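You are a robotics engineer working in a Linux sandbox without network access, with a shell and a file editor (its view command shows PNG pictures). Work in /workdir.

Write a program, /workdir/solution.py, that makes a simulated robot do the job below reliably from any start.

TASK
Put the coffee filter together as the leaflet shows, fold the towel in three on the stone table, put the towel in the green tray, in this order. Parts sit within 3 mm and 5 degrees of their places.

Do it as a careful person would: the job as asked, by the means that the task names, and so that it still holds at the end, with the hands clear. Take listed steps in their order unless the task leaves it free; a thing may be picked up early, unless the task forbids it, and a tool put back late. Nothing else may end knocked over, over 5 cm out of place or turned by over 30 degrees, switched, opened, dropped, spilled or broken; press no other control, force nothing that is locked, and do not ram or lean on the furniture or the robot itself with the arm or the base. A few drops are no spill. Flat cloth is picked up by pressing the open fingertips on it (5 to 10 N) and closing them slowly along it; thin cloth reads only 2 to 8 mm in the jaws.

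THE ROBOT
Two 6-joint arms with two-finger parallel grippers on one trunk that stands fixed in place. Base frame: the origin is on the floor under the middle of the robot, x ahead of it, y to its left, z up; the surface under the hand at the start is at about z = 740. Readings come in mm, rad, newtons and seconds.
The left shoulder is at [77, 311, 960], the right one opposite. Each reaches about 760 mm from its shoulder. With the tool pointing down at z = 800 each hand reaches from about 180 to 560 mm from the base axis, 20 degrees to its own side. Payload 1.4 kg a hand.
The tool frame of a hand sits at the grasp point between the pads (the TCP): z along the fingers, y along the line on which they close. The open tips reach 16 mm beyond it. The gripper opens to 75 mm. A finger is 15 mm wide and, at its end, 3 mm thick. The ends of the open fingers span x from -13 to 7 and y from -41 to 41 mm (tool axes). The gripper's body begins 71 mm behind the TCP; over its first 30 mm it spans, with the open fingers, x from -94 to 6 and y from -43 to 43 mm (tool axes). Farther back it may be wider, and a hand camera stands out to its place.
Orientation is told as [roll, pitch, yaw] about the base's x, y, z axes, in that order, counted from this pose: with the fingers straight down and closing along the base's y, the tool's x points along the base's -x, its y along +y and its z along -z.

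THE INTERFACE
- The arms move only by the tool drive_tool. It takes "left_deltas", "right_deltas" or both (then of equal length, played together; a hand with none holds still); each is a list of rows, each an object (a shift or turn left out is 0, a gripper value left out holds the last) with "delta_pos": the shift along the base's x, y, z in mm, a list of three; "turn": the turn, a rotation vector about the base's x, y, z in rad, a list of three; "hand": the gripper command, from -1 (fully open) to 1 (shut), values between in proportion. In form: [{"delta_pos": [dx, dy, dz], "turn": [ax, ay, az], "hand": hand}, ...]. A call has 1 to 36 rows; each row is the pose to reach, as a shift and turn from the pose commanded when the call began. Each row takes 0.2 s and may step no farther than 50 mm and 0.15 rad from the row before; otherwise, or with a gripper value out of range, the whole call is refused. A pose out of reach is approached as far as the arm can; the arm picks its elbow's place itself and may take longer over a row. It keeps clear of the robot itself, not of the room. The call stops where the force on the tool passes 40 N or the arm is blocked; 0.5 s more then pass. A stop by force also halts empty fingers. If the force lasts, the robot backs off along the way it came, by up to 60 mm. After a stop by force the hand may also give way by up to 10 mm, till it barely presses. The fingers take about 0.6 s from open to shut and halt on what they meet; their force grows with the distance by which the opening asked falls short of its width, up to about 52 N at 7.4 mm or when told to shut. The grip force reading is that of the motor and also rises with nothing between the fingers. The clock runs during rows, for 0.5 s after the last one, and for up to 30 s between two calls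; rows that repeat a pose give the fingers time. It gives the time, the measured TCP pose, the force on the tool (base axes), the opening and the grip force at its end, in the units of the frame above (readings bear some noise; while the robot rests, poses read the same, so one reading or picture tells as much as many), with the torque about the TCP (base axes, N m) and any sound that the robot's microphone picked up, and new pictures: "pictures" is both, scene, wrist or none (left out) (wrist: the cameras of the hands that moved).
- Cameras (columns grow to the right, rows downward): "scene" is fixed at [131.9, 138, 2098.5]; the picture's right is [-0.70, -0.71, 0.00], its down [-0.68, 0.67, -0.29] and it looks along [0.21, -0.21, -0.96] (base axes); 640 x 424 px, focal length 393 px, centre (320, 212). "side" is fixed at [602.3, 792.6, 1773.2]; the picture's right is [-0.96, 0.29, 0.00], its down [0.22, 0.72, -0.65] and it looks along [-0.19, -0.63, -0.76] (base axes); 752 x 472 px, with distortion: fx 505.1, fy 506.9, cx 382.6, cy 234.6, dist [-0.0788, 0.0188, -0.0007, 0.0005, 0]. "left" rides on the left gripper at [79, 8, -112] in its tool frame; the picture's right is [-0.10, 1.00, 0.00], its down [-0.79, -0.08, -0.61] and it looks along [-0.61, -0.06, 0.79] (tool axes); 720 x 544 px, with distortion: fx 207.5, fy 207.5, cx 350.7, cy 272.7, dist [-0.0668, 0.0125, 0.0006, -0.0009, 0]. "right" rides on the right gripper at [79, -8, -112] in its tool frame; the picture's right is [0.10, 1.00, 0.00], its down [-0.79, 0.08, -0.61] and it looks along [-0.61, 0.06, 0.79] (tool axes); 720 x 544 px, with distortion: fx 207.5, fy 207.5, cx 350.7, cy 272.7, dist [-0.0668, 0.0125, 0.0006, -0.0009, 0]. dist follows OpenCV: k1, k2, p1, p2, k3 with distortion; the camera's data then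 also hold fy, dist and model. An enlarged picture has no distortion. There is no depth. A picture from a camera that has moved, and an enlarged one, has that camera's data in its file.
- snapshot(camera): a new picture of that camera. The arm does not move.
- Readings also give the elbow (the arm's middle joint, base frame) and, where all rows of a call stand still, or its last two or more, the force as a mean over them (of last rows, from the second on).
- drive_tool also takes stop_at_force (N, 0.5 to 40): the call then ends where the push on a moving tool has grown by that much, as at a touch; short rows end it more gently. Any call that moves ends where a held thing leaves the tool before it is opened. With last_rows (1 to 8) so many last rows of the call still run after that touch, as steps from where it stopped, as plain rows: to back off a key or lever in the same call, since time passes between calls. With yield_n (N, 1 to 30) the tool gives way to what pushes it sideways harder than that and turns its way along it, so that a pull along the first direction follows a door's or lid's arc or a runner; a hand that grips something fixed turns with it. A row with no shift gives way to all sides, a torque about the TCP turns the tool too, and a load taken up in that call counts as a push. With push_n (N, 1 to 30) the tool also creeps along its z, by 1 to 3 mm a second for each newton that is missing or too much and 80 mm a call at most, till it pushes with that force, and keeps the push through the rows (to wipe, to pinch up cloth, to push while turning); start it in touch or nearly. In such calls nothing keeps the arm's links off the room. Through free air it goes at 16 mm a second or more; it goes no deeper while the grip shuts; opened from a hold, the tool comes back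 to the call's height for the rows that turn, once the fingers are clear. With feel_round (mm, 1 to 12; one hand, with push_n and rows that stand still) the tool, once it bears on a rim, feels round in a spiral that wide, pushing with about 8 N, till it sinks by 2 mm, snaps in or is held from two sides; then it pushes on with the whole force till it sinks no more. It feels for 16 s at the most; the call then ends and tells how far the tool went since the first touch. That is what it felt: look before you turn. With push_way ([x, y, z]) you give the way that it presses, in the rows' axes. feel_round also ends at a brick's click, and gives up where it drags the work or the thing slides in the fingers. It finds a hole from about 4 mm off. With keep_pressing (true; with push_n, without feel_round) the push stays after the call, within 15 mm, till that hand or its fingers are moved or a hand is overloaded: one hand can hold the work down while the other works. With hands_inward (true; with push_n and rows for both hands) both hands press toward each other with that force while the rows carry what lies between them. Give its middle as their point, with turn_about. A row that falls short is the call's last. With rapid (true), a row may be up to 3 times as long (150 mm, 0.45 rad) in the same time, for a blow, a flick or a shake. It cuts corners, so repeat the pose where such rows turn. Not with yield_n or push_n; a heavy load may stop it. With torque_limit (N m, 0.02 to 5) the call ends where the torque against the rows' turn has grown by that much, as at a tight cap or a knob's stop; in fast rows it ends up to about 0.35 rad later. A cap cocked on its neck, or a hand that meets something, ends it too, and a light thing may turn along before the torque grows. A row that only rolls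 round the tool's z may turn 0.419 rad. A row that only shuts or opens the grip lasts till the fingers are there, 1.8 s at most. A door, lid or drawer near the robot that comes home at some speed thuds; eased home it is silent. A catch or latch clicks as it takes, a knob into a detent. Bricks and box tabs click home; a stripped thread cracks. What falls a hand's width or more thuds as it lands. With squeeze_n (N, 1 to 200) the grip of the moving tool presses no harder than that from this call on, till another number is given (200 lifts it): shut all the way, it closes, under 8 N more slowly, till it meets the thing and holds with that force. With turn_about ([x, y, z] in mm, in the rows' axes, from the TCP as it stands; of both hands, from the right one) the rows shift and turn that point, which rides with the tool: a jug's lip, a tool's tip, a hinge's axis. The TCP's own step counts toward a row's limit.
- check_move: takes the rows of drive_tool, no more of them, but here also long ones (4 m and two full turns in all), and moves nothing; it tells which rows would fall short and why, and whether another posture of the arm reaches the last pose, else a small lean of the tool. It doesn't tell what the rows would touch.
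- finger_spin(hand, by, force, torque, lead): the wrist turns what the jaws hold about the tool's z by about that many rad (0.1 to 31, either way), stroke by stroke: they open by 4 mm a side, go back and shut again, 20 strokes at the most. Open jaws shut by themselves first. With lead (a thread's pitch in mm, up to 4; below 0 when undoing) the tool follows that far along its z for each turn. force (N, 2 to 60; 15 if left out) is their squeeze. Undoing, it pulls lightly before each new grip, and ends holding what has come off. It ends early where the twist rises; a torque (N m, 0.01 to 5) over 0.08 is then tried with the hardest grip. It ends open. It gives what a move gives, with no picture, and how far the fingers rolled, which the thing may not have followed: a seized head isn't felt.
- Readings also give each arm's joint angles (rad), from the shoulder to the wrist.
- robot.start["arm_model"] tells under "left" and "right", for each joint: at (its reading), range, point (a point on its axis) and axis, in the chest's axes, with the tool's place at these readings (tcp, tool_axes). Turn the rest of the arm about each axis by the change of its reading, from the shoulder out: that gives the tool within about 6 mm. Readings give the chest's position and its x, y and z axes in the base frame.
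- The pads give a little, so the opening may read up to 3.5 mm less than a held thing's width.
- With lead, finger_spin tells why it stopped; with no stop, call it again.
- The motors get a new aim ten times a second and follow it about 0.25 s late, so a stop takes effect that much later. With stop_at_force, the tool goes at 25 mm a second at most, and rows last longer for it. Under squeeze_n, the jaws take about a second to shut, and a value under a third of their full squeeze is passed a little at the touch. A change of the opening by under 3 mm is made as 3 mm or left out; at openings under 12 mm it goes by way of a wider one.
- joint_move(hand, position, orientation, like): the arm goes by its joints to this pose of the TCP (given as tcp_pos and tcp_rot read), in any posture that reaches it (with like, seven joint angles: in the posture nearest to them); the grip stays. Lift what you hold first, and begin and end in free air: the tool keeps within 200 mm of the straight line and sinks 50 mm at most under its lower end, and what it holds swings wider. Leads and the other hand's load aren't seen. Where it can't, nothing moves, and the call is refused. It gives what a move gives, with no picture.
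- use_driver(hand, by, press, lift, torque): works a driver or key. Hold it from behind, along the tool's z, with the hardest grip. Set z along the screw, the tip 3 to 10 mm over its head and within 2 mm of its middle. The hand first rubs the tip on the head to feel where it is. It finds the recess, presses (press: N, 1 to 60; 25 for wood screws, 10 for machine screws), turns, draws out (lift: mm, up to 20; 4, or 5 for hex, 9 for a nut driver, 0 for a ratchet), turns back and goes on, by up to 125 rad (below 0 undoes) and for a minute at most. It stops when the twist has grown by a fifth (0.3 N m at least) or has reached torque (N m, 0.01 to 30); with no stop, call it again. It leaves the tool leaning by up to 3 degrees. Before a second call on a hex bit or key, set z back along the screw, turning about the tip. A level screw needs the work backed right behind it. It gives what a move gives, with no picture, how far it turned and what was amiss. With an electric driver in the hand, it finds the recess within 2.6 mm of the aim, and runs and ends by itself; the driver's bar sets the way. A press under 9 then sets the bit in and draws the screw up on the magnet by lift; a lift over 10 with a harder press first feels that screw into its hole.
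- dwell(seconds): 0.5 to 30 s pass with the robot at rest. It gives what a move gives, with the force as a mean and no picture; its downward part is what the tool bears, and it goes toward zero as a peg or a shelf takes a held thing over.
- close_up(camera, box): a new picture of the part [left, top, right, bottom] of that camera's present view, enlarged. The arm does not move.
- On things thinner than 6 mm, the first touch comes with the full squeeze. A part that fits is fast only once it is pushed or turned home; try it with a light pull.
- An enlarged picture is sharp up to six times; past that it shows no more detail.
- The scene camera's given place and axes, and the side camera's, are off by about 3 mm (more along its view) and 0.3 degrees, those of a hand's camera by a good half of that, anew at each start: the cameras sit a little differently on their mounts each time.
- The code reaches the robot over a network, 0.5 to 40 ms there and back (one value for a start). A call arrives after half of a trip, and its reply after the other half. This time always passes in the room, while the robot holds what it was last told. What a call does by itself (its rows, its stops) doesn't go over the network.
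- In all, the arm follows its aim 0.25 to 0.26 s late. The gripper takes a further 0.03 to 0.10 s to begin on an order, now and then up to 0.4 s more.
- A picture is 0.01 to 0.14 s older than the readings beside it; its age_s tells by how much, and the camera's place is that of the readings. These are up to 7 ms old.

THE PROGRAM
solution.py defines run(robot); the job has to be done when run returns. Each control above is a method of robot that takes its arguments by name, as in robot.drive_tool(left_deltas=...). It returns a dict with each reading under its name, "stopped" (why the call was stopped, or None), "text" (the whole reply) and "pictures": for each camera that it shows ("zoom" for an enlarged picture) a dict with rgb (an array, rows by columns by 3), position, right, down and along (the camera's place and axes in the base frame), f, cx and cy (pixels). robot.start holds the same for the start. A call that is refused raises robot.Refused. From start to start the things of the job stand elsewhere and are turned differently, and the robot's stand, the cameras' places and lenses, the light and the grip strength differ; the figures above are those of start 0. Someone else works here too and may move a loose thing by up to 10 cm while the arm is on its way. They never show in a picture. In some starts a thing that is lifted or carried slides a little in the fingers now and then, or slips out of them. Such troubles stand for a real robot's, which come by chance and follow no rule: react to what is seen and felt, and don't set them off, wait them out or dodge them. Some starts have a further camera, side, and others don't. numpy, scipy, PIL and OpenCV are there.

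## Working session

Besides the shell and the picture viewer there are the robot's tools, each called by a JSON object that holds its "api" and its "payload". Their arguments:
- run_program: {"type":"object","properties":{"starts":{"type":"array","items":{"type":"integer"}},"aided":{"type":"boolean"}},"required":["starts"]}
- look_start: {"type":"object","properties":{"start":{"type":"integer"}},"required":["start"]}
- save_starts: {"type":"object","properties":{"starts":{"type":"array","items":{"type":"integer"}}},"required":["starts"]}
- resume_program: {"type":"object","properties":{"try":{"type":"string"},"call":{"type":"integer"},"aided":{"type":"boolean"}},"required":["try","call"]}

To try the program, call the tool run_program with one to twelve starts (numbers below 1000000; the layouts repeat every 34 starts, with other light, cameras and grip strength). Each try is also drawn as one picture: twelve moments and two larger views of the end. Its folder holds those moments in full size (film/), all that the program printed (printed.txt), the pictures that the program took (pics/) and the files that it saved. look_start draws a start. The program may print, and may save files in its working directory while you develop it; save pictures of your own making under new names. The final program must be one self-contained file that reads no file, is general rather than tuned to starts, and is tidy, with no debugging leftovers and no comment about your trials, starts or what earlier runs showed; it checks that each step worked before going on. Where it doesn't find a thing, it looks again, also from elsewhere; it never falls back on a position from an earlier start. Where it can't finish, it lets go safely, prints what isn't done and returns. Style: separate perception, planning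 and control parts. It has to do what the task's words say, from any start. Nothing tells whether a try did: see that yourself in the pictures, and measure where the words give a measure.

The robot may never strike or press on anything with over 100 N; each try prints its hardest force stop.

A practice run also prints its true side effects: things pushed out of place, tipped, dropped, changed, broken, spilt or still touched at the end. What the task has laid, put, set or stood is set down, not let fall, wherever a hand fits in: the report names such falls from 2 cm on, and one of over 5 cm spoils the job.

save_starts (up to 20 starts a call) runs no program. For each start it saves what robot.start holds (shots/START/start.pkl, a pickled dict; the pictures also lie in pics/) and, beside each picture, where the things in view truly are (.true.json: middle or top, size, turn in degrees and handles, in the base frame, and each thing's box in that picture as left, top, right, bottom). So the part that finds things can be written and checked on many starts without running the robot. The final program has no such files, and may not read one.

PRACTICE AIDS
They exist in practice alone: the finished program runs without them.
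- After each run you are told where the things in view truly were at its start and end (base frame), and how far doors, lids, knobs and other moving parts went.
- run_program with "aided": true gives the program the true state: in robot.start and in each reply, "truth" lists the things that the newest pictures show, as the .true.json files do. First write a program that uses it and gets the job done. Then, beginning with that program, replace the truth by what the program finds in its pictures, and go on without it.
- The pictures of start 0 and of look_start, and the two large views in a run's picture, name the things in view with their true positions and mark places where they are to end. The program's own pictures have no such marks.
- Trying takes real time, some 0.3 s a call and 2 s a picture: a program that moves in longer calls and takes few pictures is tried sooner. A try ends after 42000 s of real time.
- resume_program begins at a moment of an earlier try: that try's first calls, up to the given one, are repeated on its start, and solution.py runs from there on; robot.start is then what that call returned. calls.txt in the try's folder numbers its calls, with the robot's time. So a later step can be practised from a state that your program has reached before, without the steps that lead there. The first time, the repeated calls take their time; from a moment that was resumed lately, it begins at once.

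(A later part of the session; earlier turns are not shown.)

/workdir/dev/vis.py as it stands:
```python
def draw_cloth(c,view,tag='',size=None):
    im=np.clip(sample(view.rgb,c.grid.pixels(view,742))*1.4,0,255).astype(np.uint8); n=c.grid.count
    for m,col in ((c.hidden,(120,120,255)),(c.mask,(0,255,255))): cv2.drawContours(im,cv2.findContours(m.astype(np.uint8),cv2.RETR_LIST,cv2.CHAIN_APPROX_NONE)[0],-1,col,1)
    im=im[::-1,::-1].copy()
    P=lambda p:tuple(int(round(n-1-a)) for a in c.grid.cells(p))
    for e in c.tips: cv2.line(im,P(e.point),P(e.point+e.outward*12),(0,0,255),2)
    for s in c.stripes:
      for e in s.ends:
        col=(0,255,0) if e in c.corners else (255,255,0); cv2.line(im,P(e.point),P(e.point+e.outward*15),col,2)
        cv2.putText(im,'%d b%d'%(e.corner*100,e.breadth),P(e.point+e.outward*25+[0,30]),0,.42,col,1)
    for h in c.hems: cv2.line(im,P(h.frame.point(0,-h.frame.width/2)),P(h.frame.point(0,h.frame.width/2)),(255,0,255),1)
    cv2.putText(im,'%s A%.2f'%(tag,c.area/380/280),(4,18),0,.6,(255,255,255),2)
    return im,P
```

```bash
cd /workdir/dev; cat tw.py e20.py harness.py lg.sh mk.sh; wc -l cl0.py cl1.py fl.py vis.py
```

```text
exec(open('/workdir/dev/vis.py').read())
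DEV={}
def posts_from_truth(B):
    T=B.rig.robot.truth; B.posts=[(*(np.array(T[n]['centre'])+toff(B))[:2],32.,895. if 'cup' in n else 825.) for n in T if 'filter' in n and 'board' not in n and 'leaflet' not in n]
def tcorners(J): return np.array(J.rig.robot.truth['towel']['own_corners'])+toff(J.bench)
def put(im,txt): cv2.putText(im,txt,(4,432),0,.8,(0,0,0),4); cv2.putText(im,txt,(4,432),0,.8,(255,255,255),2)
_look=TowelJob.look
def dev_look(self,camera,*a,**k):
    c=_look(self,camera,*a,**k); spy=self.rig.robot; v=self.rig.true_view(camera,View(spy.last['pictures']['zoom'])); t=spy.truth['towel']; C=tcorners(self); tag=sys._getframe(1).f_code.co_name.replace('from_','')[:4]+'F'*bool(self.folded)+'H'*bool(self.by_hem)
    im,P0=draw_cloth(c,v,''); f=441/len(im); im=cv2.resize(im,(441,441)); P=lambda p:tuple(int(a*f) for a in P0(p))
    put(im,'%d #%d %s o%.2f'%(start_no(),spy.n,tag,t['lies_open']))
    for i,p in enumerate(C): cv2.putText(im,str(i),P(p),0,.7,(255,0,255),2)
    TowelJob.im=(im,P,'top_%03d.png'%spy.n); cv2.imwrite(TowelJob.im[2],im[...,::-1])
    print('LOOK #%d'%spy.n,tag,np.c_[self.planner.lane.local(C),C[:,2]-740].astype(int).tolist(),[int(norm(C[i]-C[i-1])) for i in range(4)],t['lies_open'],t['top_z'],'hems',[(int(h.frame.width),len(h.corners),int(h.flaw),int(h.overhang)) for h in c.hems],{k:v for k,v in t.items() if k not in('name','centre','corners','own_corners','lies_open','top_z','box')} or '')
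    pickle.dump((v,t,self.bench.slabs,toff(self.bench),c.grid.origin,c.grid.count,self.bench.table_colours[camera],self.planner.lane,tag),open('look_%03d.pkl'%spy.n,'wb'))
    return c
TowelJob.look=dev_look
_pinch=ClothHands.pinch
def dev_pinch(self,pinches):
    if hasattr(TowelJob,'im'):
        im,P,f=TowelJob.im
        for h,p in pinches.items():
            d=left_of(heading(p.yaw))*p.width/2; cv2.line(im,P(p.xy-d),P(p.xy+d),(0,0,0),3); cv2.putText(im,h[0].upper(),P(p.xy+d),0,.8,(0,0,0),2)
        cv2.imwrite(f,im[...,::-1])
    held=_pinch(self,pinches)
    for h,p in pinches.items():
        print('PINCH #%d'%self.rig.robot.n,h,'flat' if p.edge.flat else 'end' if p.edge.striped else 'tip','V%s b%d w%d'%(getattr(p.edge,'v','-'),p.edge.breadth,p.width),'op',self.arms[h].opening,'tilt %.2f'%np.arccos(-self.arms[h].aim[1][2,2]),'err',np.r_[(self.tip(h)[:2]-p.xy-p.sweep)@np.c_[heading(p.yaw),left_of(heading(p.yaw))],self.tip(h)[2]-740])
        if DEV.get('shots') and p.edge.flat: shot(self.bench,self,h,'',45)
    return held
ClothHands.pinch=dev_pinch
def side_top(J,tag,P=None,rad=330):
    B=J.bench; B.rig.rest(); side_view(B.rig.robot,at(J.planner.lane.point(-90,0),930) if P is None else P,rad); im=B.rig.robot.last['pictures']['zoom']['rgb']; w=im.shape[1]; im=cv2.resize(im[:,w//2-236:w//2+236],(441,441))
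    im=np.clip(im*1.3,0,255).astype(np.uint8); put(im,'%d #%d %s'%(start_no(),B.rig.robot.n,tag)); cv2.imwrite('top_%03d.png'%B.rig.robot.n,im[...,::-1])
def holds(J):
    C=tcorners(J); return {h:(int(np.linalg.norm(C-J.hands.tip(h),axis=1).argmin()),int(np.linalg.norm(C-J.hands.tip(h),axis=1).min()),J.rig.arms[h].opening) for h in J.hands.holding(SIDES)}
_hl=hang_length
def hang_length(view,tip,table):
    L=_hl(view,tip,table); J=DEV['J']; C=tcorners(J); print('HANG #%d est %d true %d'%(J.rig.robot.n,L,tip[2]-C[:,2].min()),holds(J))
    pickle.dump((view,tip,table,C),open('hang_%03d.pkl'%J.rig.robot.n,'wb')); return L
_spread=TowelJob.stretch
def dev_spread(self):
    a=self.span; DEV['T']=[]; s=_spread(self); self.rig.picture('scene'); print('SPREAD #%d'%self.rig.robot.n,int(a),int(self.span),holds(self),DEV['T'][-2:],'hang',int(self.hands.tip('left')[2]-tcorners(self)[:,2].min()),'of',int(self.hands.tip('left')[2]-740)); return s
TowelJob.stretch=dev_spread
_ten=ClothHands.tension
def dev_ten(self):
    t=_ten(self); DEV['T'].append((int(self.span()),round(float(t),1))); return t
ClothHands.tension=dev_ten
_press=ClothHands.press
def dev_press(self,w,sh,sq):
    if sq>20: print('STIFF',{h:self.arms[h].opening for h in w})
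    _press(self,w,sh,sq)
ClothHands.press=dev_press
_pd=TowelJob.put_down
def dev_pd(self):
    import traceback; e=sys.exc_info(); spy=self.rig.robot
    print('TROUBLE #%d'%spy.n,e[1],'>'.join(f.name for f in traceback.extract_tb(e[2]) if 'dev_' not in f.name))
    self.rig.robot=None; pickle.dump(self,open('trouble_%03d.pkl'%spy.n,'wb')); self.rig.robot=spy; _pd(self)
TowelJob.put_down=dev_pd
_sv=TowelJob.survey
def dev_sv(self):
    self.bench.park()
    if self.folded: checkpoint(self,self.rig,'f_%d'%(self.rig.robot.n+1))
    if self.rig.robot.t>DEV.get('limit',1e9): raise SystemError('time')
    return _sv(self)
TowelJob.survey=dev_sv
for _n in ('from_one_hand','from_both_hands'):
    def _w(f):
        def dev_g(J):
            if J.rig.robot.t>DEV.get('limit',1e9)+60: raise SystemError('time')
            return f(J)
        return dev_g
    setattr(TowelJob,_n,_w(getattr(TowelJob,_n)))
def true_err(C):
    best=None
    for m in (1,-1):
        I=np.array([(0,140*m),(0,-140*m),(THIRD,-140*m),(THIRD,140*m)],float); I-=I.mean(0); X=C[:,:2]-C[:,:2].mean(0)
        a=np.arctan2(np.sum(I[:,0]*X[:,1]-I[:,1]*X[:,0]),np.sum(I*X)); e=np.linalg.norm(I@rotation([0,0,a])[:2,:2].T-X,axis=1)
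        if best is None or e.max()<best.max(): best=e
    return best
_flaw=Cloth.fold_flaw
def dev_flaw(self):
    J=DEV['J']; f=_flaw(self); b=self.box(); C=tcorners(J); t=J.bench.slab('tray')
    print('PACKET #%d t%d flaw %.0f true'%(J.rig.robot.n,J.rig.robot.t,f),true_err(C).astype(int),'hems %d %d'%(norm(C[0]-C[1]),norm(C[2]-C[3])),'%d x %d'%(b.length,b.width),'out %d'%t.distance(self.points).max(),'at',t.local(b.middle).astype(int),'z',int(C[:,2].max()-740)); return f
Cloth.fold_flaw=dev_flaw
_so=ClothHands.smooth_out
def dev_so(self,*a):
    J=DEV['J']; C=tcorners(J); op=[self.arms[h].opening for h in SIDES]; sp=self.span(); _so(self,*a); self.rig.picture('scene'); D=tcorners(J); i=min((0,2),key=lambda i:norm(D[i]+D[i+1]-self.tip('left')-self.tip('right')))
    print('WIPE #%d'%self.rig.robot.n,sys._getframe(1).f_code.co_name,op,'span %d hem before %d after %d z'%(sp,norm(C[i]-C[i+1]),norm(D[i]-D[i+1])),(D[i:i+2,2]-740).astype(int))
ClothHands.smooth_out=dev_so
_st=TowelJob.slide_tray
def dev_st(self,goal):
    spy=self.rig.robot; n=spy.n; _st(self,goal); self.bench.park(); self.rig.picture('scene'); t=spy.truth['green tray']
    c=np.array(t['centre'])+toff(self.bench); print('TRAY #%d-%d'%(n,spy.n),'off',goal.local(c).astype(int),'turn %.0f'%np.degrees(wrap(np.radians(t['yaw']+90)-goal.angle,np.pi)),'z',t['centre'][2])
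TowelJob.slide_tray=dev_st
_carry=ClothHands.carry
def dev_carry(self,ways,*a,**k):
    r=_carry(self,ways,*a,**k); f=sys._getframe(1).f_code.co_name
    if f=='into_tray': side_top(DEV['J'],'drawn',self.tip('left')/2+self.tip('right')/2-[40,0,0],210); print('DRAWN',[self.arms[h].opening for h in SIDES],r)
    if f=='slide': print('SLIDE',r,self.arms['right'].opening,self.arms['right'].force)
    return r
ClothHands.carry=dev_carry
_FI,_TI,_job=FilterJob.__init__,TowelJob.__init__,run
def dev_fi(self,B): checkpoint(B,B.rig,'cal'); _FI(self,B); FD['J']=self
def dev_ti(self,B):
    note(FD['J'],'END'); B.park(); checkpoint(B,B.rig,'filter'); DEV['limit']=B.rig.robot.t+LIMIT; DEV['t0']=B.rig.robot.t; DEV['J']=self; _TI(self,B)
FilterJob.__init__,TowelJob.__init__=dev_fi,dev_ti
_fpd=FilterJob.put_down
def dev_fpd(self):
    if sys.exc_info()[1]: print('FILTERFAIL',sys.exc_info()[1])
    _fpd(self)
FilterJob.put_down=dev_fpd
LIMIT=650
def run(robot):
    spy=Spy(robot); _job(spy); print('DONE t%d towel %d'%(spy.t,spy.t-DEV.get('t0',0)))


# ---- development harness
import os, sys, time, pickle
np.set_printoptions(precision=1,suppress=True,linewidth=170)
def start_no(): return int(os.getcwd().split('_start')[1].split('_')[0])
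def _register():
    import types
    m=types.ModuleType(__name__); m.__dict__.update(globals()); sys.modules[__name__]=m
class Spy:
    def __init__(s,robot):
        _register(); Spy.me=s
        s.r=robot; s.start=robot.start; s.Refused=robot.Refused; s.n=0; s.t0=time.time(); s.t=0
        s.truth={t['name']:t for t in robot.start.get('truth',[])}
        sys.stdout=open('log.txt','w',buffering=1)
    def __getattr__(s,name):
        if name.startswith('__'): raise AttributeError(name)
        def call(**kw):
            r=getattr(s.r,name)(**kw); s.n+=1; s.last=r; s.t=r.get('time_s',s.t)
            for t in r.get('truth',[]): s.truth[t['name']]=t
            notes=[l for l in r.get('text','').split('\n') if not l.startswith(('time_s','left_','right_','chest','left joints allow','right joints allow','taken','every row')) and 'of its own' not in l and l.strip()]
            if name=='drive_tool':
                print('#%d t=%.0f/%.0f'%(s.n,s.t,time.time()-s.t0),*['%s[%d] %s F%s op %s'%(h[0],len(kw[h+'_deltas']),r[h+'_tcp_pos'],r[h+'_contact_force'],r[h+'_opening']) for h in SIDES if h+'_deltas' in kw],{k:v for k,v in kw.items() if 'deltas' not in k} or '',*[n[:220] for n in notes])
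            elif notes and name!='dwell': print('#%d'%s.n,name,*[n[:220] for n in notes])
            return r
        return call
def checkpoint(obj,rig,name):
    spy=rig.robot; rig.stand({'left':[None]}); rig.robot=None
    pickle.dump((obj,spy.n,spy.truth),open('ck_%s.pkl'%name,'wb')); rig.robot=spy; print('CHECKPOINT',name,spy.n)
def restore(robot,run,name):
    _register()
    obj,n,truth=pickle.load(open('/workdir/runs/%s_start%d/ck_%s.pkl'%(run,start_no(),name),'rb'))
    spy=Spy(robot); spy.n=n; spy.truth=truth; obj.rig.robot=spy; return obj
def side_view(spy,P,rad):
    if not hasattr(Spy,'sv'): Spy.sv=View(spy.start['pictures']['side'] if 'side' in spy.start.get('pictures',{}) else spy.snapshot(camera='side')['pictures']['side'])
    v=Spy.sv; u=v.project(np.array(P,float)); h=v.size*np.clip(2*rad*v.focal[0]/norm(v.position-P)/v.size[1],1/6,.95)/2; u=np.clip(u,h,v.size-h)
    spy.close_up(camera='side',box=[int(a) for a in np.r_[u-h,u+h]])
#!/bin/bash
# lg.sh RUN pattern [starts]
cd /workdir; r=$1; p=$2; shift; shift
for d in $(ls -d runs/${r}_start* | sort -V); do s=${d##*start}; if [ $# -gt 0 ] && [[ ! " $* " =~ " $s " ]]; then continue; fi; echo "== $s"; grep -E "$p" $d/log.txt | cut -c1-${W:-130}; grep -A40 "^EXC" $d/log.txt | grep -E '^  File|Failure|Error' | sed 's/.*, in //' | tr '\n' '>' | cut -c1-220; done
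#!/bin/bash
# usage: mk.sh [dev files...] -> solution.py = src/*.py + dev files
cd /workdir/dev; if [ $# -gt 0 ]; then cat $(LC_ALL=C ls ../src/*.py) "$@" z_wrap.py; else cat $(LC_ALL=C ls ../src/*.py); fi > /workdir/solution.py; python3 -m py_compile /workdir/solution.py
  13 cl0.py
  13 cl1.py
  41 fl.py
  13 vis.py
  80 total
```

```bash
cd /workdir; W=150 dev/lg.sh 041 'SPREAD|WIPE' | grep -E "==|WIPE|SPREAD #[0-9]+ [0-9]+ (2[0-9][0-9]) " | head -90
```

```text
== 77
SPREAD #324 195 229 {'left': (1, 17, 2.4), 'right': (0, 13, 2.4)} [(218, 1.7), (234, 3.4)] hang 341 of 404
SPREAD #372 195 237 {'left': (2, 25, 2.1), 'right': (3, 10, 2.8)} [(232, 1.7), (242, 5.0)] hang 355 of 410
WIPE #384 turn_back [2.1, 2.8] span 237 hem before 230 after 274 z [9 3]
WIPE #411 turn_back [2.1, 2.1] span 221 hem before 228 after 280 z [13  3]
WIPE #432 fold [1.8, 2.1] span 221 hem before 229 after 275 z [19 16]
WIPE #467 into_tray [2.8, 3.1] span 213 hem before 211 after 271 z [16 29]
== 78
SPREAD #329 195 236 {'left': (0, 21, 2.4), 'right': (1, 14, 3.2)} [(232, 2.3), (241, 6.2)] hang 339 of 407
WIPE #341 turn_back [2.8, 3.2] span 236 hem before 249 after 261 z [4 2]
WIPE #362 fold [2.0, 1.6] span 221 hem before 213 after 241 z [4 2]
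SPREAD #440 195 246 {'left': (3, 30, 11.2), 'right': (2, 24, 3.2)} [(235, 2.2), (251, 3.5)] hang 344 of 404
SPREAD #482 195 247 {'left': (3, 19, 2.4), 'right': (2, 22, 2.0)} [(240, 1.8), (252, 3.2)] hang 351 of 405
WIPE #494 turn_back [2.4, 2.0] span 246 hem before 246 after 268 z [5 2]
SPREAD #541 195 246 {'left': (0, 22, 2.4), 'right': (1, 11, 2.0)} [(238, 1.6), (251, 3.9)] hang 356 of 407
WIPE #553 turn_back [2.4, 2.0] span 244 hem before 247 after 271 z [7 6]
WIPE #574 fold [2.4, 2.0] span 223 hem before 210 after 246 z [16  3]
WIPE #595 fold [2.4, 2.0] span 225 hem before 222 after 250 z [19  3]
WIPE #646 into_tray [3.6, 2.8] span 208 hem before 210 after 251 z [18  8]
== 86
SPREAD #289 195 236 {'left': (3, 16, 2.5), 'right': (2, 31, 2.2)} [(233, 2.9), (241, 7.0)] hang 348 of 406
SPREAD #380 195 221 {'left': (3, 17, 2.5), 'right': (2, 35, 2.0)} [(217, 1.7), (226, 4.1)] hang 350 of 404
WIPE #392 turn_back [2.5, 2.0] span 223 hem before 217 after 256 z [9 1]
SPREAD #437 195 245 {'left': (3, 9, 12.2), 'right': (2, 19, 2.2)} [(235, 2.9), (250, 4.6)] hang 362 of 404
WIPE #449 turn_back [12.2, 2.2] span 248 hem before 247 after 245 z [2 9]
SPREAD #470 207 227 {'left': (0, 14, 2.5), 'right': (1, 20, 2.5)} [(225, 2.4), (232, 5.4)] hang 342 of 406
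WIPE #482 turn_back [2.5, 2.5] span 231 hem before 207 after 245 z [1 2]
WIPE #514 fold [2.8, 1.8] span 212 hem before 202 after 216 z [3 3]
SPREAD #560 195 241 {'left': (3, 23, 2.5), 'right': (2, 25, 2.2)} [(237, 1.6), (246, 5.5)] hang 354 of 405
WIPE #572 turn_back [2.5, 2.0] span 246 hem before 239 after 253 z [18  2]
SPREAD #633 195 242 {'left': (3, 16, 2.5), 'right': (2, 25, 2.0)} [(241, 1.5), (247, 4.3)] hang 362 of 405
WIPE #645 turn_back [2.5, 2.0] span 245 hem before 239 after 253 z [18  3]
== 87
WIPE #294 turn_back [2.3, 1.9] span 192 hem before 215 after 231 z [18 14]
WIPE #315 fold [1.9, 1.9] span 217 hem before 202 after 264 z [20 26]
SPREAD #422 195 238 {'left': (3, 26, 2.2), 'right': (2, 5, 1.9)} [(238, 1.5), (243, 4.7)] hang 363 of 406
WIPE #434 turn_back [2.2, 1.9] span 240 hem before 238 after 265 z [ 8 19]
WIPE #466 fold [1.8, 1.9] span 222 hem before 223 after 281 z [ 8 20]
== 88
SPREAD #326 195 240 {'left': (2, 42, 2.0), 'right': (3, 23, 2.1)} [(232, 2.4), (245, 5.9)] hang 366 of 406
WIPE #338 turn_back [2.0, 2.1] span 239 hem before 236 after 272 z [17  2]
SPREAD #418 195 278 {'left': (2, 25, 2.3), 'right': (3, 15, 3.1)} [(272, 3.1), (283, 9.8)] hang 356 of 408
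SPREAD #462 195 264 {'left': (1, 8, 2.4), 'right': (0, 21, 1.8)} [(264, 1.4), (269, 4.4)] hang 363 of 406
WIPE #473 turn_back [2.4, 1.8] span 263 hem before 258 after 268 z [12  3]
WIPE #494 fold [2.0, 2.0] span 218 hem before 216 after 272 z [9 4]
WIPE #529 into_tray [3.0, 2.7] span 214 hem before 214 after 275 z [13  5]
SPREAD #594 195 260 {'left': (2, 28, 3.2), 'right': (3, 11, 3.4)} [(252, 2.7), (265, 8.4)] hang 351 of 403
WIPE #605 turn_back [3.1, 2.9] span 259 hem before 254 after 277 z [2 1]
WIPE #626 fold [2.2, 1.9] span 218 hem before 217 after 276 z [4 1]
== 89
SPREAD #263 195 212 {'left': (3, 15, 2.0), 'right': (2, 19, 2.4)} [(211, 2.6), (217, 6.4)] hang 376 of 407
WIPE #275 turn_back [2.0, 2.4] span 213 hem before 208 after 260 z [10  3]
SPREAD #296 195 226 {'left': (0, 11, 2.0), 'right': (1, 17, 3.1)} [(220, 1.1), (231, 3.2)] hang 341 of 406
SPREAD #368 195 264 {'left': (2, 21, 1.8), 'right': (3, 29, 2.0)} [(263, 2.4), (269, 4.8)] hang 346 of 403
WIPE #379 turn_back [1.8, 2.0] span 263 hem before 245 after 274 z [16 13]
WIPE #406 turn_back [2.4, 2.0] span 220 hem before 219 after 262 z [8 2]
SPREAD #479 195 223 {'left': (1, 44, 2.4), 'right': (0, 18, 3.3)} [(215, 2.6), (228, 3.7)] hang 333 of 403
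SPREAD #525 195 262 {'left': (2, 30, 2.2), 'right': (3, 14, 2.4)} [(257, 3.1), (267, 5.7)] hang 356 of 405
WIPE #536 turn_back [2.2, 2.4] span 263 hem before 257 after 276 z [ 1 13]
WIPE #564 turn_back [2.0, 2.0] span 216 hem before 215 after 273 z [13  4]
SPREAD #610 195 200 {'left': (1, 21, 3.3), 'right': (0, 17, 2.2)} [(195, 1.9), (205, 5.4)] hang 330 of 405
SPREAD #656 195 244 {'left': (2, 27, 2.0), 'right': (3, 14, 2.6)} [(242, 1.0), (249, 4.2)] hang 361 of 406
SPREAD #703 195 244 {'left': (1, 41, 2.0), 'right': (0, 17, 2.0)} [(241, 1.3), (249, 3.5)] hang 338 of 405
== 90
SPREAD #285 195 241 {'left': (0, 24, 2.4), 'right': (1, 17, 3.0)} [(239, 3.0), (246, 5.0)] hang 328 of 405
SPREAD #332 195 240 {'left': (0, 26, 2.4), 'right': (1, 17, 2.7)} [(233, 2.7), (245, 5.1)] hang 336 of 407
WIPE #344 turn_back [2.4, 2.7] span 239 hem before 238 after 265 z [16  4]
WIPE #366 fold [2.1, 1.8] span 216 hem before 230 after 263 z [4 5]
WIPE #401 into_tray [2.7, 3.0] span 217 hem before 216 after 275 z [ 8 14]
== 91
SPREAD #304 195 204 {'left': (3, 16, 3.6), 'right': (2, 26, 2.4)} [(196, 0.5), (209, 4.5)] hang 318 of 404
WIPE #316 turn_back [3.4, 2.4] span 200 hem before 187 after 210 z [2 2]
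WIPE #338 fold [2.0, 1.8] span 236 hem before 234 after 279 z [12 15]
WIPE #373 into_tray [4.0, 2.8] span 207 hem before 205 after 275 z [35 14]
== 92
SPREAD #453 195 258 {'left': (3, 13, 2.4), 'right': (2, 21, 3.4)} [(253, 2.7), (263, 8.5)] hang 357 of 408
WIPE #465 turn_back [2.4, 3.4] span 259 hem before 253 after 276 z [ 3 11]
WIPE #492 turn_back [1.9, 2.4] span 222 hem before 222 after 238 z [3 2]
WIPE #519 turn_back [2.4, 2.2] span 219 hem before 219 after 244 z [14 11]
WIPE #540 fold [2.6, 2.2] span 216 hem before 216 after 254 z [13  3]
WIPE #574 into_tray [1.9, 3.1] span 220 hem before 219 after 259 z [10  5]
SPREAD #635 195 251 {'left': (3, 3, 2.2), 'right': (2, 9, 1.9)} [(238, 2.5), (256, 3.8)] hang 342 of 408
WIPE #647 turn_back [2.2, 1.9] span 249 hem before 245 after 255 z [12  2]
WIPE #668 fold [2.2, 2.2] span 218 hem before 197 after 232 z [20 14]
SPREAD #732 195 286 {'left': (3, 14, 1.9), 'right': (2, 13, 1.9)} [(281, 2.4), (291, 6.3)] hang 371 of 406
SPREAD #775 195 266 {'left': (3, 14, 1.9), 'right': (2, 19, 1.9)} [(262, 2.2), (271, 4.2)] hang 370 of 407
WIPE #786 turn_back [1.9, 1.9] span 266 hem before 261 after 274 z [ 7 14]
== 93
SPREAD #301 195 216 {'left': (3, 11, 2.4), 'right': (2, 36, 1.9)} [(211, 2.5), (221, 6.0)] hang 339 of 405
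WIPE #313 turn_back [2.4, 1.9] span 217 hem before 213 after 236 z [2 2]
```

```bash
cd /workdir/dev; cat t46.py; echo ----; cat t44.py; echo ----; cat S.py off.py ed.py; cat fl.py | head -45
```

```text
from S import *
J=loadp('/workdir/runs/041_start87/trouble_471.pkl'); J.rig.is_clear=lambda p:True
v,t,slabs,to,origin,count,col,lane,tag=loadp('/workdir/runs/041_start87/look_471.pkl')
c=Cloth(v,origin+count*.75,count*.75,col,J.off_limits,lambda xy:np.zeros(xy.shape[:-1],bool))
P=J.planner; pk=P.packet(c); room=P.room; E=J.errand; d=E.dock(pk,room.board)
print(pk.middle,pk.angle,'tray',room.tray.middle,room.tray.angle,'dock',d.middle,'board',room.board.middle,room.posts,room.table.middle,room.table.width)
for course in E.courses(room.tray,d):
    rims=np.array([p.outline() for p in course]); print([int(x.min()) for x in (25-room.table.distance(rims),room.board.distance(rims),room.post_space(rims)-10)])
    for grip in (0,-40,-80,40,-120):
        way=[stance(p.point(grip,TRAY_SIZE[1]/2-1.5),TRAY_FLOOR_Z+6,p.angle) for p in course]
        r=Route(room,P.arms,{'right':way},np.inf); r2=Route(room,P.arms,{'right':[at_height(way[0],TRAVEL_Z)]+way},60.); print('  ',grip,r.lack,r2.lack,r.tilts['right'],way[0][:2],way[-1][:2])
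    break
----
from off import *
rng=np.random.default_rng(0)
for s in range(34):
    T,rig,B,sc=setup(s); rig.is_clear=lambda p:True; b=B.slab('board'); ls=np.sign(b.local(B.slab('tray').middle)[1]); B.posts=[(*b.point(60,-ls*10),32.,895.)]
    try: P=TowelPlanner(B.room,rig)
    except Failure: print(s,'no lane'); continue
    L=P.lane; home=B.slabs['tray'].copy(); out=[]
    for da,dy,dt in ((0,0,0),(30,15,.1),(30,-15,-.1),(-30,0,0)):
        B.slabs['tray']=home.copy(); P.room=B.room
        pk=Rect(L.point(-205+da,dy),L.angle+np.pi/2+dt,285,130); E=TrayErrand(B.slab('tray'),pk); d=E.dock(pk,B.room.board)
        try: w=E.way(P,d); r=Route(P.room,P.arms,{'right':w},np.inf); o='g%d t%.2f'%(round(d.local(w[-1])[0]),abs(r.tilts['right']).max())
        except Failure: o='NOWAY'
        B.slabs['tray']=np.r_[d.middle,d.angle]; P.room=B.room; pi,ways=P.draw_in(pk)
        if len(pi)==2: r=Route(P.room,P.arms,{k:[pi[k].at(TABLE_Z)]+ways[k] for k in pi},np.inf); o+=' draw %d t%.2f'%(r.lack,max(abs(t).max() for t in r.tilts.values()))
        else: o+=' NOPINCH'
        try: E.way(P,E.home)
        except Failure: o+=' NOBACK'
        out.append(o)
    print('%2d'%s,' | '.join(out),flush=True)
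----
# loads the current src modules into one namespace:  from S import *
import glob as _g, json, os, pickle, sys, time, glob
for _f in sorted(_g.glob('/workdir/src/*.py')): exec(compile(open(_f).read(),_f,'exec'),globals())
np.set_printoptions(precision=2,suppress=True,linewidth=170)
def truth(s):
    th={}
    for f in glob.glob(f'/workdir/shots/{s%34}/pics/*.true.json'):
        for t in json.load(open(f))['things']: th[t['name']]=t
    return th
def start(s): return pickle.load(open(f'/workdir/shots/{s}/start.pkl','rb'))
def loadv(f):
    f=f[:-4] if f.endswith('.png') else f
    j=f+'.json' if os.path.exists(f+'.json') else os.path.join(os.path.dirname(f),'000_'+f.split('_')[-1]+'.json')
    c=json.load(open(j)); c['rgb']=cv2.imread(f+'.png')[:,:,::-1].copy(); return View(c)
def save_montage(ims,cols,W=None,f='/workdir/dev/m.png'):
    if W: ims=[cv2.resize(i,(W,int(i.shape[0]*W/i.shape[1])),interpolation=cv2.INTER_AREA) for i in ims]
    ims=[np.dstack([i]*3) if i.ndim==2 else i for i in ims]
    H=max(i.shape[0] for i in ims); W=max(i.shape[1] for i in ims)
    ims=[np.pad(i,((0,H-i.shape[0]),(0,W-i.shape[1]),(0,0))) for i in ims]; ims+=[ims[0]*0]*(-len(ims)%cols)
    cv2.imwrite(f,np.vstack([np.hstack(ims[i:i+cols]) for i in range(0,len(ims),cols)])[:,:,::-1])
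sys.modules['<run_path>']=sys.modules[__name__]
def scatter(x,y,c,title='',W=480):
    im=np.full((W,W,3),255,np.uint8); x,y=np.asarray(x,float),np.asarray(y,float)
    if not len(x): return im
    lo=np.array([x.min(),y.min()]); hi=np.array([x.max(),y.max()])+1e-6; P=lambda a,b:(int(35+(a-lo[0])/(hi[0]-lo[0])*(W-45)),int(W-25-(b-lo[1])/(hi[1]-lo[1])*(W-50)))
    for k in (0,1):
        st=10**np.floor(np.log10(hi[k]-lo[k])); st=st/5 if (hi[k]-lo[k])/st<2 else st/2 if (hi[k]-lo[k])/st<5 else st
        for t in np.arange(np.ceil(lo[k]/st)*st,hi[k],st):
            a,b=(P(t,lo[1]),P(t,hi[1])) if k==0 else (P(lo[0],t),P(hi[0],t)); cv2.line(im,a,b,(220,220,220)); cv2.putText(im,'%g'%round(t,4),(a[0]-12,W-8) if k==0 else (0,a[1]+4),0,.4,(0,0,0))
    for a,b,k in zip(x,y,np.broadcast_to(c,x.shape)): cv2.circle(im,P(a,b),2,[(0,0,255),(255,0,0),(0,160,0),(0,0,0)][int(k)],-1)
    cv2.putText(im,title,(40,15),0,.5,(0,0,0)); return im
def loadp(f):
    class U(pickle.Unpickler):
        def find_class(s,m,n):
            return globals()[n] if n in globals() and not m.startswith('numpy') else super().find_class(m,n)
    return U(open(f,'rb')).load()
from S import *
class R0:
    def __init__(s,st): s.start=st
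def setup(s):
    T=truth(s); st=start(s); rig=Rig(R0(st)); B=Bench(rig)
    sc=View(st['pictures']['scene'])
    def slab(n,tn):
        if tn in T: return np.r_[T[tn]['centre'][:2],np.radians(T[tn]['yaw']+90)]
        return find_slab(sc,n)
    B.slabs={'tray':slab('tray','green tray'),'board':slab('board','coffee filter board')}
    B.table=table_frame(B.slab("tray"),B.slab("board"))
    for h in SIDES: rig.arms[h].aim=B.rest_pose(h)
    posts=[(*T[n]['centre'][:2],32.,895. if 'cup' in n else 825.) for n in T if 'filter' in n and 'board' not in n]
    B.posts=posts
    return T,rig,B,sc
def sub(f,a,b):
    f='/workdir/src/'+f if '/' not in f else f
    s=open(f).read(); assert s.count(a)>=1,(f,a); open(f,'w').write(s.replace(a,b))
def between(f,a,b,new):
    f='/workdir/src/'+f if '/' not in f else f
    s=open(f).read(); i=s.index(a); j=s.index(b,i) if b else len(s); open(f,'w').write(s[:i]+new+s[j:])
TN={'cup':'plain filter cup','chamber':'pierced filter chamber','plunger':'filter plunger','lid':'filter lid'}
_track=Sight.track; FD={'ims':{},'J':None}
def track(self,guess,*a,**kw):
    p=_track(self,guess,*a,**kw); J=FD['J']; spy=J.rig.robot; n=spy.n; view=self.view
    if n not in FD['ims']: FD['ims']={n:np.clip(view.rgb*1.4,0,255).astype(np.uint8),'k':0}; FD['rec']=[]
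    im=FD['ims'][n]; k=FD['ims']['k']; FD['ims']['k']+=1
    for q,col in ((guess,(255,255,0)),(p,(0,255,0) if p.seen>.3 else (255,0,0))):
        R=turn_onto(UP,q.axis)
        for u in view.project(q.centre+at(heading(np.arange(0,6.28,.2))*q.kind.radius,0)@R.T): cv2.circle(im,(int(u[0]),int(u[1])),2,col,-1)
    cv2.putText(im,'%d #%d %s %.2f t%.1f'%(start_no(),n,p.kind.name,p.seen,np.degrees(p.tilt)),(5,58+28*k),0,.9,(255,255,255),2); cv2.imwrite('p_%03d.jpg'%n,im[...,::-1])
    t=spy.truth.get(TN[p.kind.name]); e=p.point(p.kind.height/2)-t['centre']-toff(J.bench) if t else None
    if p.seen>.25 or a[0]<10: print('TRACK #%d'%n,p.kind.name,'seen %.2f'%p.seen,'moved',p.centre-guess.centre,'tilt %.1f/%s'%(np.degrees(p.tilt),t and t['tilt']),'err',e)
    FD['rec'].append((guess,a,p))
    if FD.get('save'): pickle.dump((view,J.bench.table_colours[J.side],FD['rec'],dict(spy.truth),toff(J.bench),J.arm.pose),open('p_%03d.pkl'%n,'wb'))
    return p
Sight.track=track
def note(J,tag,x=0,side=False):
    T=J.rig.robot.truth
    if not T: return
    c=np.array(T[TN['cup']]['centre']); 
    if side: side_view(J.rig.robot,c+[0,0,60],70); cv2.imwrite('s_%03d.png'%J.rig.robot.n,J.rig.robot.last['pictures']['zoom']['rgb'][...,::-1])
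    else: J.rig.robot.snapshot(camera=J.side)
    c=np.array(T[TN['cup']]['centre'])
    print('NOTE #%d'%J.rig.robot.n,tag,np.round(x,1),{n[:3]:((np.array(T[TN[n]]['centre'])-c).astype(int).tolist(),T[TN[n]]['tilt']) for n in TN if n!='cup' and TN[n] in T and norm((np.array(T[TN[n]]['centre'])-c)[:2])<30},'cup',c,T[TN['cup']]['tilt'])
def logged(cls,name):
    f=getattr(cls,name)
    def g(s,*a,**k):
        r=f(s,*a,**k); print('STEP',name,[getattr(getattr(x,'kind',x),'name','') for x in a[:1]],r if isinstance(r,(bool,np.bool_)) else '','built',s.built,[k.name for k in s.loose]); return r
    setattr(cls,name,g)
for _n in ('survey','add','relocate','leave','in_place'): logged(FilterJob,_n)
_knob=Sight.shows_knob
def shows_knob(self,p):
    r=_knob(self,p); n=FD['J'].rig.robot.n; pickle.dump((self.view,FD['J'].bench.table_colours[FD['J'].side],p),open('k_%03d.pkl'%n,'wb')); print('STEP knob',r); return r
Sight.shows_knob=shows_knob
for _n in ('slip_on','lower_into'):
    def _w(f,n=_n):
        def g(J,*a):
            h,u=f(J,*a)
            note(J,n,-99 if h is None or u is None else (J.placed(h).point(0)-u.point(h.kind.seat-u.kind.seat))); return h,u
        return g
    setattr(FilterJob,_n,_w(getattr(FilterJob,_n)))
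```

```bash
cd /workdir; W=170 dev/lg.sh 041 'PINCH.*w50|STIFF|PACKET|DRAWN' 77 78 88 90 91 92 94 95 | cut -c1-140; W=170 dev/lg.sh 041 'LOOK.*fold' | sed 's/\[\[.*\]\]//' | cut -c1-110
```

```text
== 77
STIFF {'left': 12.9}
STIFF {'left': 9.1}
STIFF {'left': 11.2}
PACKET #437 t523 flaw 6 true [3 8 6 6] hems 280 275 288 x 129 out 412 at [ -1 356] z 19
PACKET #453 t548 flaw 5 true [3 8 6 6] hems 280 275 288 x 127 out 153 at [   0 -178] z 19
STIFF {'left': 8.0, 'right': 10.8}
PINCH #457 left tip V- b55 w50 op 5.9 tilt 0.27 err [ 3.6 -5.9  1.3]
PINCH #457 right tip V- b55 w50 op 8.8 tilt 0.25 err [1.1 1.1 1.7]
DRAWN [2.8, 3.1] True
PACKET #472 t577 flaw 7 true [ 3 11 10  7] hems 281 271 283 x 135 out -7 at [20  8] z 29
PACKET #492 t611 flaw 7 true [ 3 11  9  5] hems 281 273 282 x 133 out -7 at [-21  -3] z 24
== 78
PACKET #367 t415 flaw 121 true [12  9 29 12] hems 280 241 289 x 128 out 434 at [-123  370] z 4
STIFF {'right': 8.4}
STIFF {'left': 13.6}
STIFF {'right': 13.2, 'left': 11.2}
PACKET #579 t797 flaw 37 true [12 25 15 30] hems 283 246 297 x 142 out 430 at [-104  371] z 16
PACKET #600 t835 flaw 8 true [15 11  6 32] hems 281 250 287 x 130 out 393 at [-105  329] z 19
PACKET #616 t862 flaw 8 true [15 11  6 32] hems 281 250 287 x 130 out 154 at [ -15 -176] z 19
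PACKET #632 t887 flaw 8 true [15 11  6 32] hems 281 250 287 x 130 out 157 at [ -10 -181] z 19
STIFF {'left': 4.0, 'right': 7.2}
PINCH #636 left tip V- b55 w50 op 3.6 tilt 0.27 err [ 7.  -5.7 -1. ]
PINCH #636 right tip V- b55 w50 op 4.8 tilt 0.27 err [4.9 1.7 7.9]
DRAWN [3.6, 2.8] True
PACKET #651 t919 flaw 18 true [12 19  6 35] hems 271 251 282 x 146 out -10 at [14 -9] z 18
run>run>run>run>from_table>dev_sv>    if self.rig.robot.t>DEV.get('limit',1e9): raise SystemError('time')>SystemError: time>
== 88
STIFF {'right': 13.2}
STIFF {'left': 14.6}
STIFF {'right': 12.3}
PACKET #499 t667 flaw 8 true [ 6  7  2 12] hems 277 272 288 x 132 out 350 at [-87 294] z 9
PACKET #515 t696 flaw 7 true [ 6  7  2 12] hems 277 272 288 x 131 out 163 at [ -10 -185] z 9
STIFF {'left': 7.0, 'right': 7.2}
PINCH #519 left tip V- b55 w50 op 3.1 tilt 0.30 err [11.1 -9.3  6. ]
PINCH #519 right tip V- b55 w50 op 4.7 tilt 0.27 err [3.9 3.9 3.8]
DRAWN [3.0, 2.7] True
PACKET #534 t725 flaw 13 true [5 2 2 8] hems 278 275 287 x 140 out -6 at [  0 -13] z 13
PACKET #550 t752 flaw 78 true [6 2 3 9] hems 279 272 281 x 139 out -11 at [ 4 10] z 12
run>run>run>run>from_table>dev_sv>    if self.rig.robot.t>DEV.get('limit',1e9): raise SystemError('time')>SystemError: time>
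== 90
STIFF {'left': 8.1}
PACKET #371 t475 flaw 4 true [6 3 9 9] hems 274 263 286 x 129 out 378 at [ 68 321] z 11
PACKET #387 t501 flaw 5 true [6 3 9 9] hems 274 263 286 x 129 out 150 at [ -10 -175] z 11
STIFF {'left': 10.2, 'right': 6.9}
PINCH #391 left tip V- b55 w50 op 6.3 tilt 0.27 err [ 3.3 -4.8  2.6]
PINCH #391 right tip V- b55 w50 op 3.0 tilt 0.29 err [9.6 9.4 1.8]
DRAWN [2.7, 3.0] True
PACKET #406 t530 flaw 10 true [5 4 4 4] hems 275 275 287 x 138 out -5 at [-20 -11] z 14
PACKET #422 t556 flaw 12 true [6 4 4 5] hems 274 274 288 x 140 out -2 at [23 11] z 15
== 91
STIFF {'left': 12.4}
STIFF {'right': 12.2}
PACKET #343 t396 flaw 13 true [0 4 4 0] hems 279 281 288 x 130 out 329 at [-34 274] z 15
PACKET #359 t420 flaw 12 true [0 4 4 0] hems 279 281 288 x 130 out 148 at [  4 171] z 15
STIFF {'left': 13.6, 'right': 7.6}
PINCH #363 left tip V- b55 w50 op 3.6 tilt 0.25 err [ 3.6  1.2 -2.4]
PINCH #363 right tip V- b55 w50 op 4.8 tilt 0.26 err [1.9 8.3 5.1]
DRAWN [4.0, 2.8] True
PACKET #378 t449 flaw 12 true [6 4 6 3] hems 275 282 286 x 137 out -7 at [12 15] z 35
PACKET #394 t474 flaw 10 true [4 4 6 3] hems 275 283 284 x 137 out -13 at [15  9] z 28
== 92
PACKET #545 t620 flaw 13 true [ 3 28 14 11] hems 254 283 296 x 131 out 378 at [ 15 319] z 13
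PACKET #561 t645 flaw 13 true [ 3 28 14 11] hems 254 283 295 x 131 out 159 at [  0 183] z 13
STIFF {'left': 1.9, 'right': 8.9}
PINCH #564 left tip V- b55 w50 op 1.9 tilt 0.25 err [ 2.9 -2.2  1.4]
PINCH #564 right tip V- b55 w50 op 3.1 tilt 0.29 err [ 7.1 10.4  7.2]
DRAWN [1.9, 3.1] True
PACKET #579 t675 flaw 163 true [102  40  20  98] hems 259 270 294 x 291 out 118 at [-13  14] z 45
PACKET #673 t824 flaw 67 true [15 38 12 11] hems 232 277 286 x 127 out 376 at [ 50 321] z 20
STIFF {'left': 13.9}
STIFF {'left': 12.7}
run>run>run>run>from_table>dev_sv>    if self.rig.robot.t>DEV.get('limit',1e9): raise SystemError('time')>SystemError: time>
== 94
STIFF {'right': 14.4}
PACKET #325 t363 flaw 38 true [ 6 16 13 14] hems 284 260 285 x 140 out 372 at [-12 318] z 13
STIFF {'right': 9.2}
STIFF {'right': 12.9}
PACKET #439 t561 flaw 15 true [ 4 16 15  1] hems 271 281 290 x 132 out 385 at [ -4 327] z 14
PACKET #455 t585 flaw 14 true [ 4 16 15  1] hems 271 281 289 x 131 out 160 at [  0 183] z 14
STIFF {'left': 10.8, 'right': 9.4}
PINCH #458 left tip V- b55 w50 op 7.5 tilt 0.26 err [ 0.1 -3.   5.3]
PINCH #458 right tip V- b55 w50 op 4.7 tilt 0.27 err [0.9 6.9 1.9]
DRAWN [3.4, 2.5] True
PACKET #473 t614 flaw 16 true [ 7 16 15  2] hems 268 281 291 x 140 out 0 at [22 -4] z 13
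PACKET #489 t638 flaw 16 true [ 7 17 16  3] hems 267 282 289 x 140 out -7 at [17 -3] z 12
== 95
PACKET #343 t383 flaw 10 true [16  8  4 21] hems 274 280 293 x 136 out 389 at [-28 333] z 17
PACKET #359 t408 flaw 10 true [16  8  4 21] hems 274 280 293 x 137 out 161 at [   0 -182] z 17
STIFF {'left': 2.8, 'right': 9.2}
PINCH #363 left tip V- b55 w50 op 2.8 tilt 0.28 err [ 8.8 -5.4  0.9]
PINCH #363 right tip V- b55 w50 op 7.4 tilt 0.28 err [4.  4.9 1.5]
DRAWN [2.6, 6.6] True
PACKET #378 t438 flaw 11 true [ 8 17 13 15] hems 260 256 277 x 139 out -6 at [24  0] z 27
PACKET #394 t464 flaw 13 true [ 5 14 12 13] hems 265 258 285 x 141 out -3 at [-23   0] z 20
== 77
LOOK #397 fold  [348, 228, 347, 276] 0.86 876.0 hems [(242, 2, 25, -2)] 
LOOK #424 fold  [347, 279, 347, 234] 0.88 882.0 hems [(280, 1, 0, -2)] 
== 78
LOOK #354 fold  [347, 274, 350, 247] 0.87 861.0 hems [(283, 2, 0, -1)] 
LOOK #566 fold  [337, 276, 356, 228] 0.87 869.0 hems [(282, 2, 0, -1)] 
LOOK #587 fold  [338, 279, 351, 223] 0.84 871.0 hems [(280, 2, 0, -2)] 
run>run>run>run>from_table>dev_sv>    if self.rig.robot.t>DEV.get('limit',1e9): raise SystemError('time')>Syst
== 86
LOOK #506 fold  [325, 270, 332, 221] 0.81 868.0 hems [(282, 2, 0, -1)] 
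LOOK #585 fold  [311, 228, 354, 260] 0.84 874.0 hems [(280, 2, 23, -1)] 
run>run>run>run>from_table>dev_sv>    if self.rig.robot.t>DEV.get('limit',1e9): raise SystemError('time')>Syst
== 87
LOOK #307 fold  [344, 236, 361, 262] 0.87 877.0 hems [(284, 2, 1, 0)] 
LOOK #329 fold  [92, 227, 143, 254] 0.24 889.0 hems [] 
LOOK #458 fold  [349, 235, 357, 259] 0.85 882.0 hems [(282, 2, 1, -2)] 
== 88
LOOK #351 fold  [310, 227, 350, 249] 0.81 862.0 hems [(280, 1, 31, -2)] 
LOOK #486 fold  [352, 270, 343, 220] 0.88 860.0 hems [(280, 1, 0, -3)] 
LOOK #618 fold  [346, 227, 348, 276] 0.88 866.0 hems [(280, 1, 0, -1)] 
run>run>run>run>from_table>dev_sv>    if self.rig.robot.t>DEV.get('limit',1e9): raise SystemError('time')>Syst
== 89
LOOK #392 fold  [345, 217, 345, 280] 0.87 873.0 hems [] 
LOOK #430 fold  [348, 236, 282, 219] 0.8 868.0 hems [] 
LOOK #550 fold  [337, 214, 341, 284] 0.86 869.0 hems [] 
run>run>run>run>dev_g>    if J.rig.robot.t>DEV.get('limit',1e9)+60: raise SystemError('time')>SystemError: tim
== 90
LOOK #358 fold  [339, 271, 339, 221] 0.84 872.0 hems [(283, 2, 3, -2)] 
== 91
LOOK #330 fold  [325, 236, 369, 283] 0.82 871.0 hems [(280, 1, 0, -1), (280, 1, 160, -19)] 
== 92
LOOK #478 fold  [357, 218, 346, 278] 0.84 860.0 hems [(250, 2, 23, -2)] 
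LOOK #505 fold  [351, 265, 320, 219] 0.83 866.0 hems [(238, 2, 29, -2)] 
LOOK #532 fold  [330, 226, 341, 283] 0.81 868.0 hems [(273, 2, 10, -1)] 
LOOK #660 fold  [333, 200, 344, 278] 0.81 865.0 hems [(280, 1, 0, -2)] 
run>run>run>run>from_table>dev_sv>    if self.rig.robot.t>DEV.get('limit',1e9): raise SystemError('time')>Syst
== 93
LOOK #326 fold  [341, 220, 363, 280] 0.83 870.0 hems [(280, 1, 0, -1)] 
== 94
LOOK #312 fold  [350, 275, 348, 233] 0.86 870.0 hems [(281, 2, 0, -2)] 
LOOK #426 fold  [336, 226, 344, 275] 0.87 872.0 hems [(282, 2, 0, -1)] 
== 95
LOOK #330 fold  [327, 224, 358, 277] 0.82 872.0 hems [(277, 2, 0, 0)] 
```

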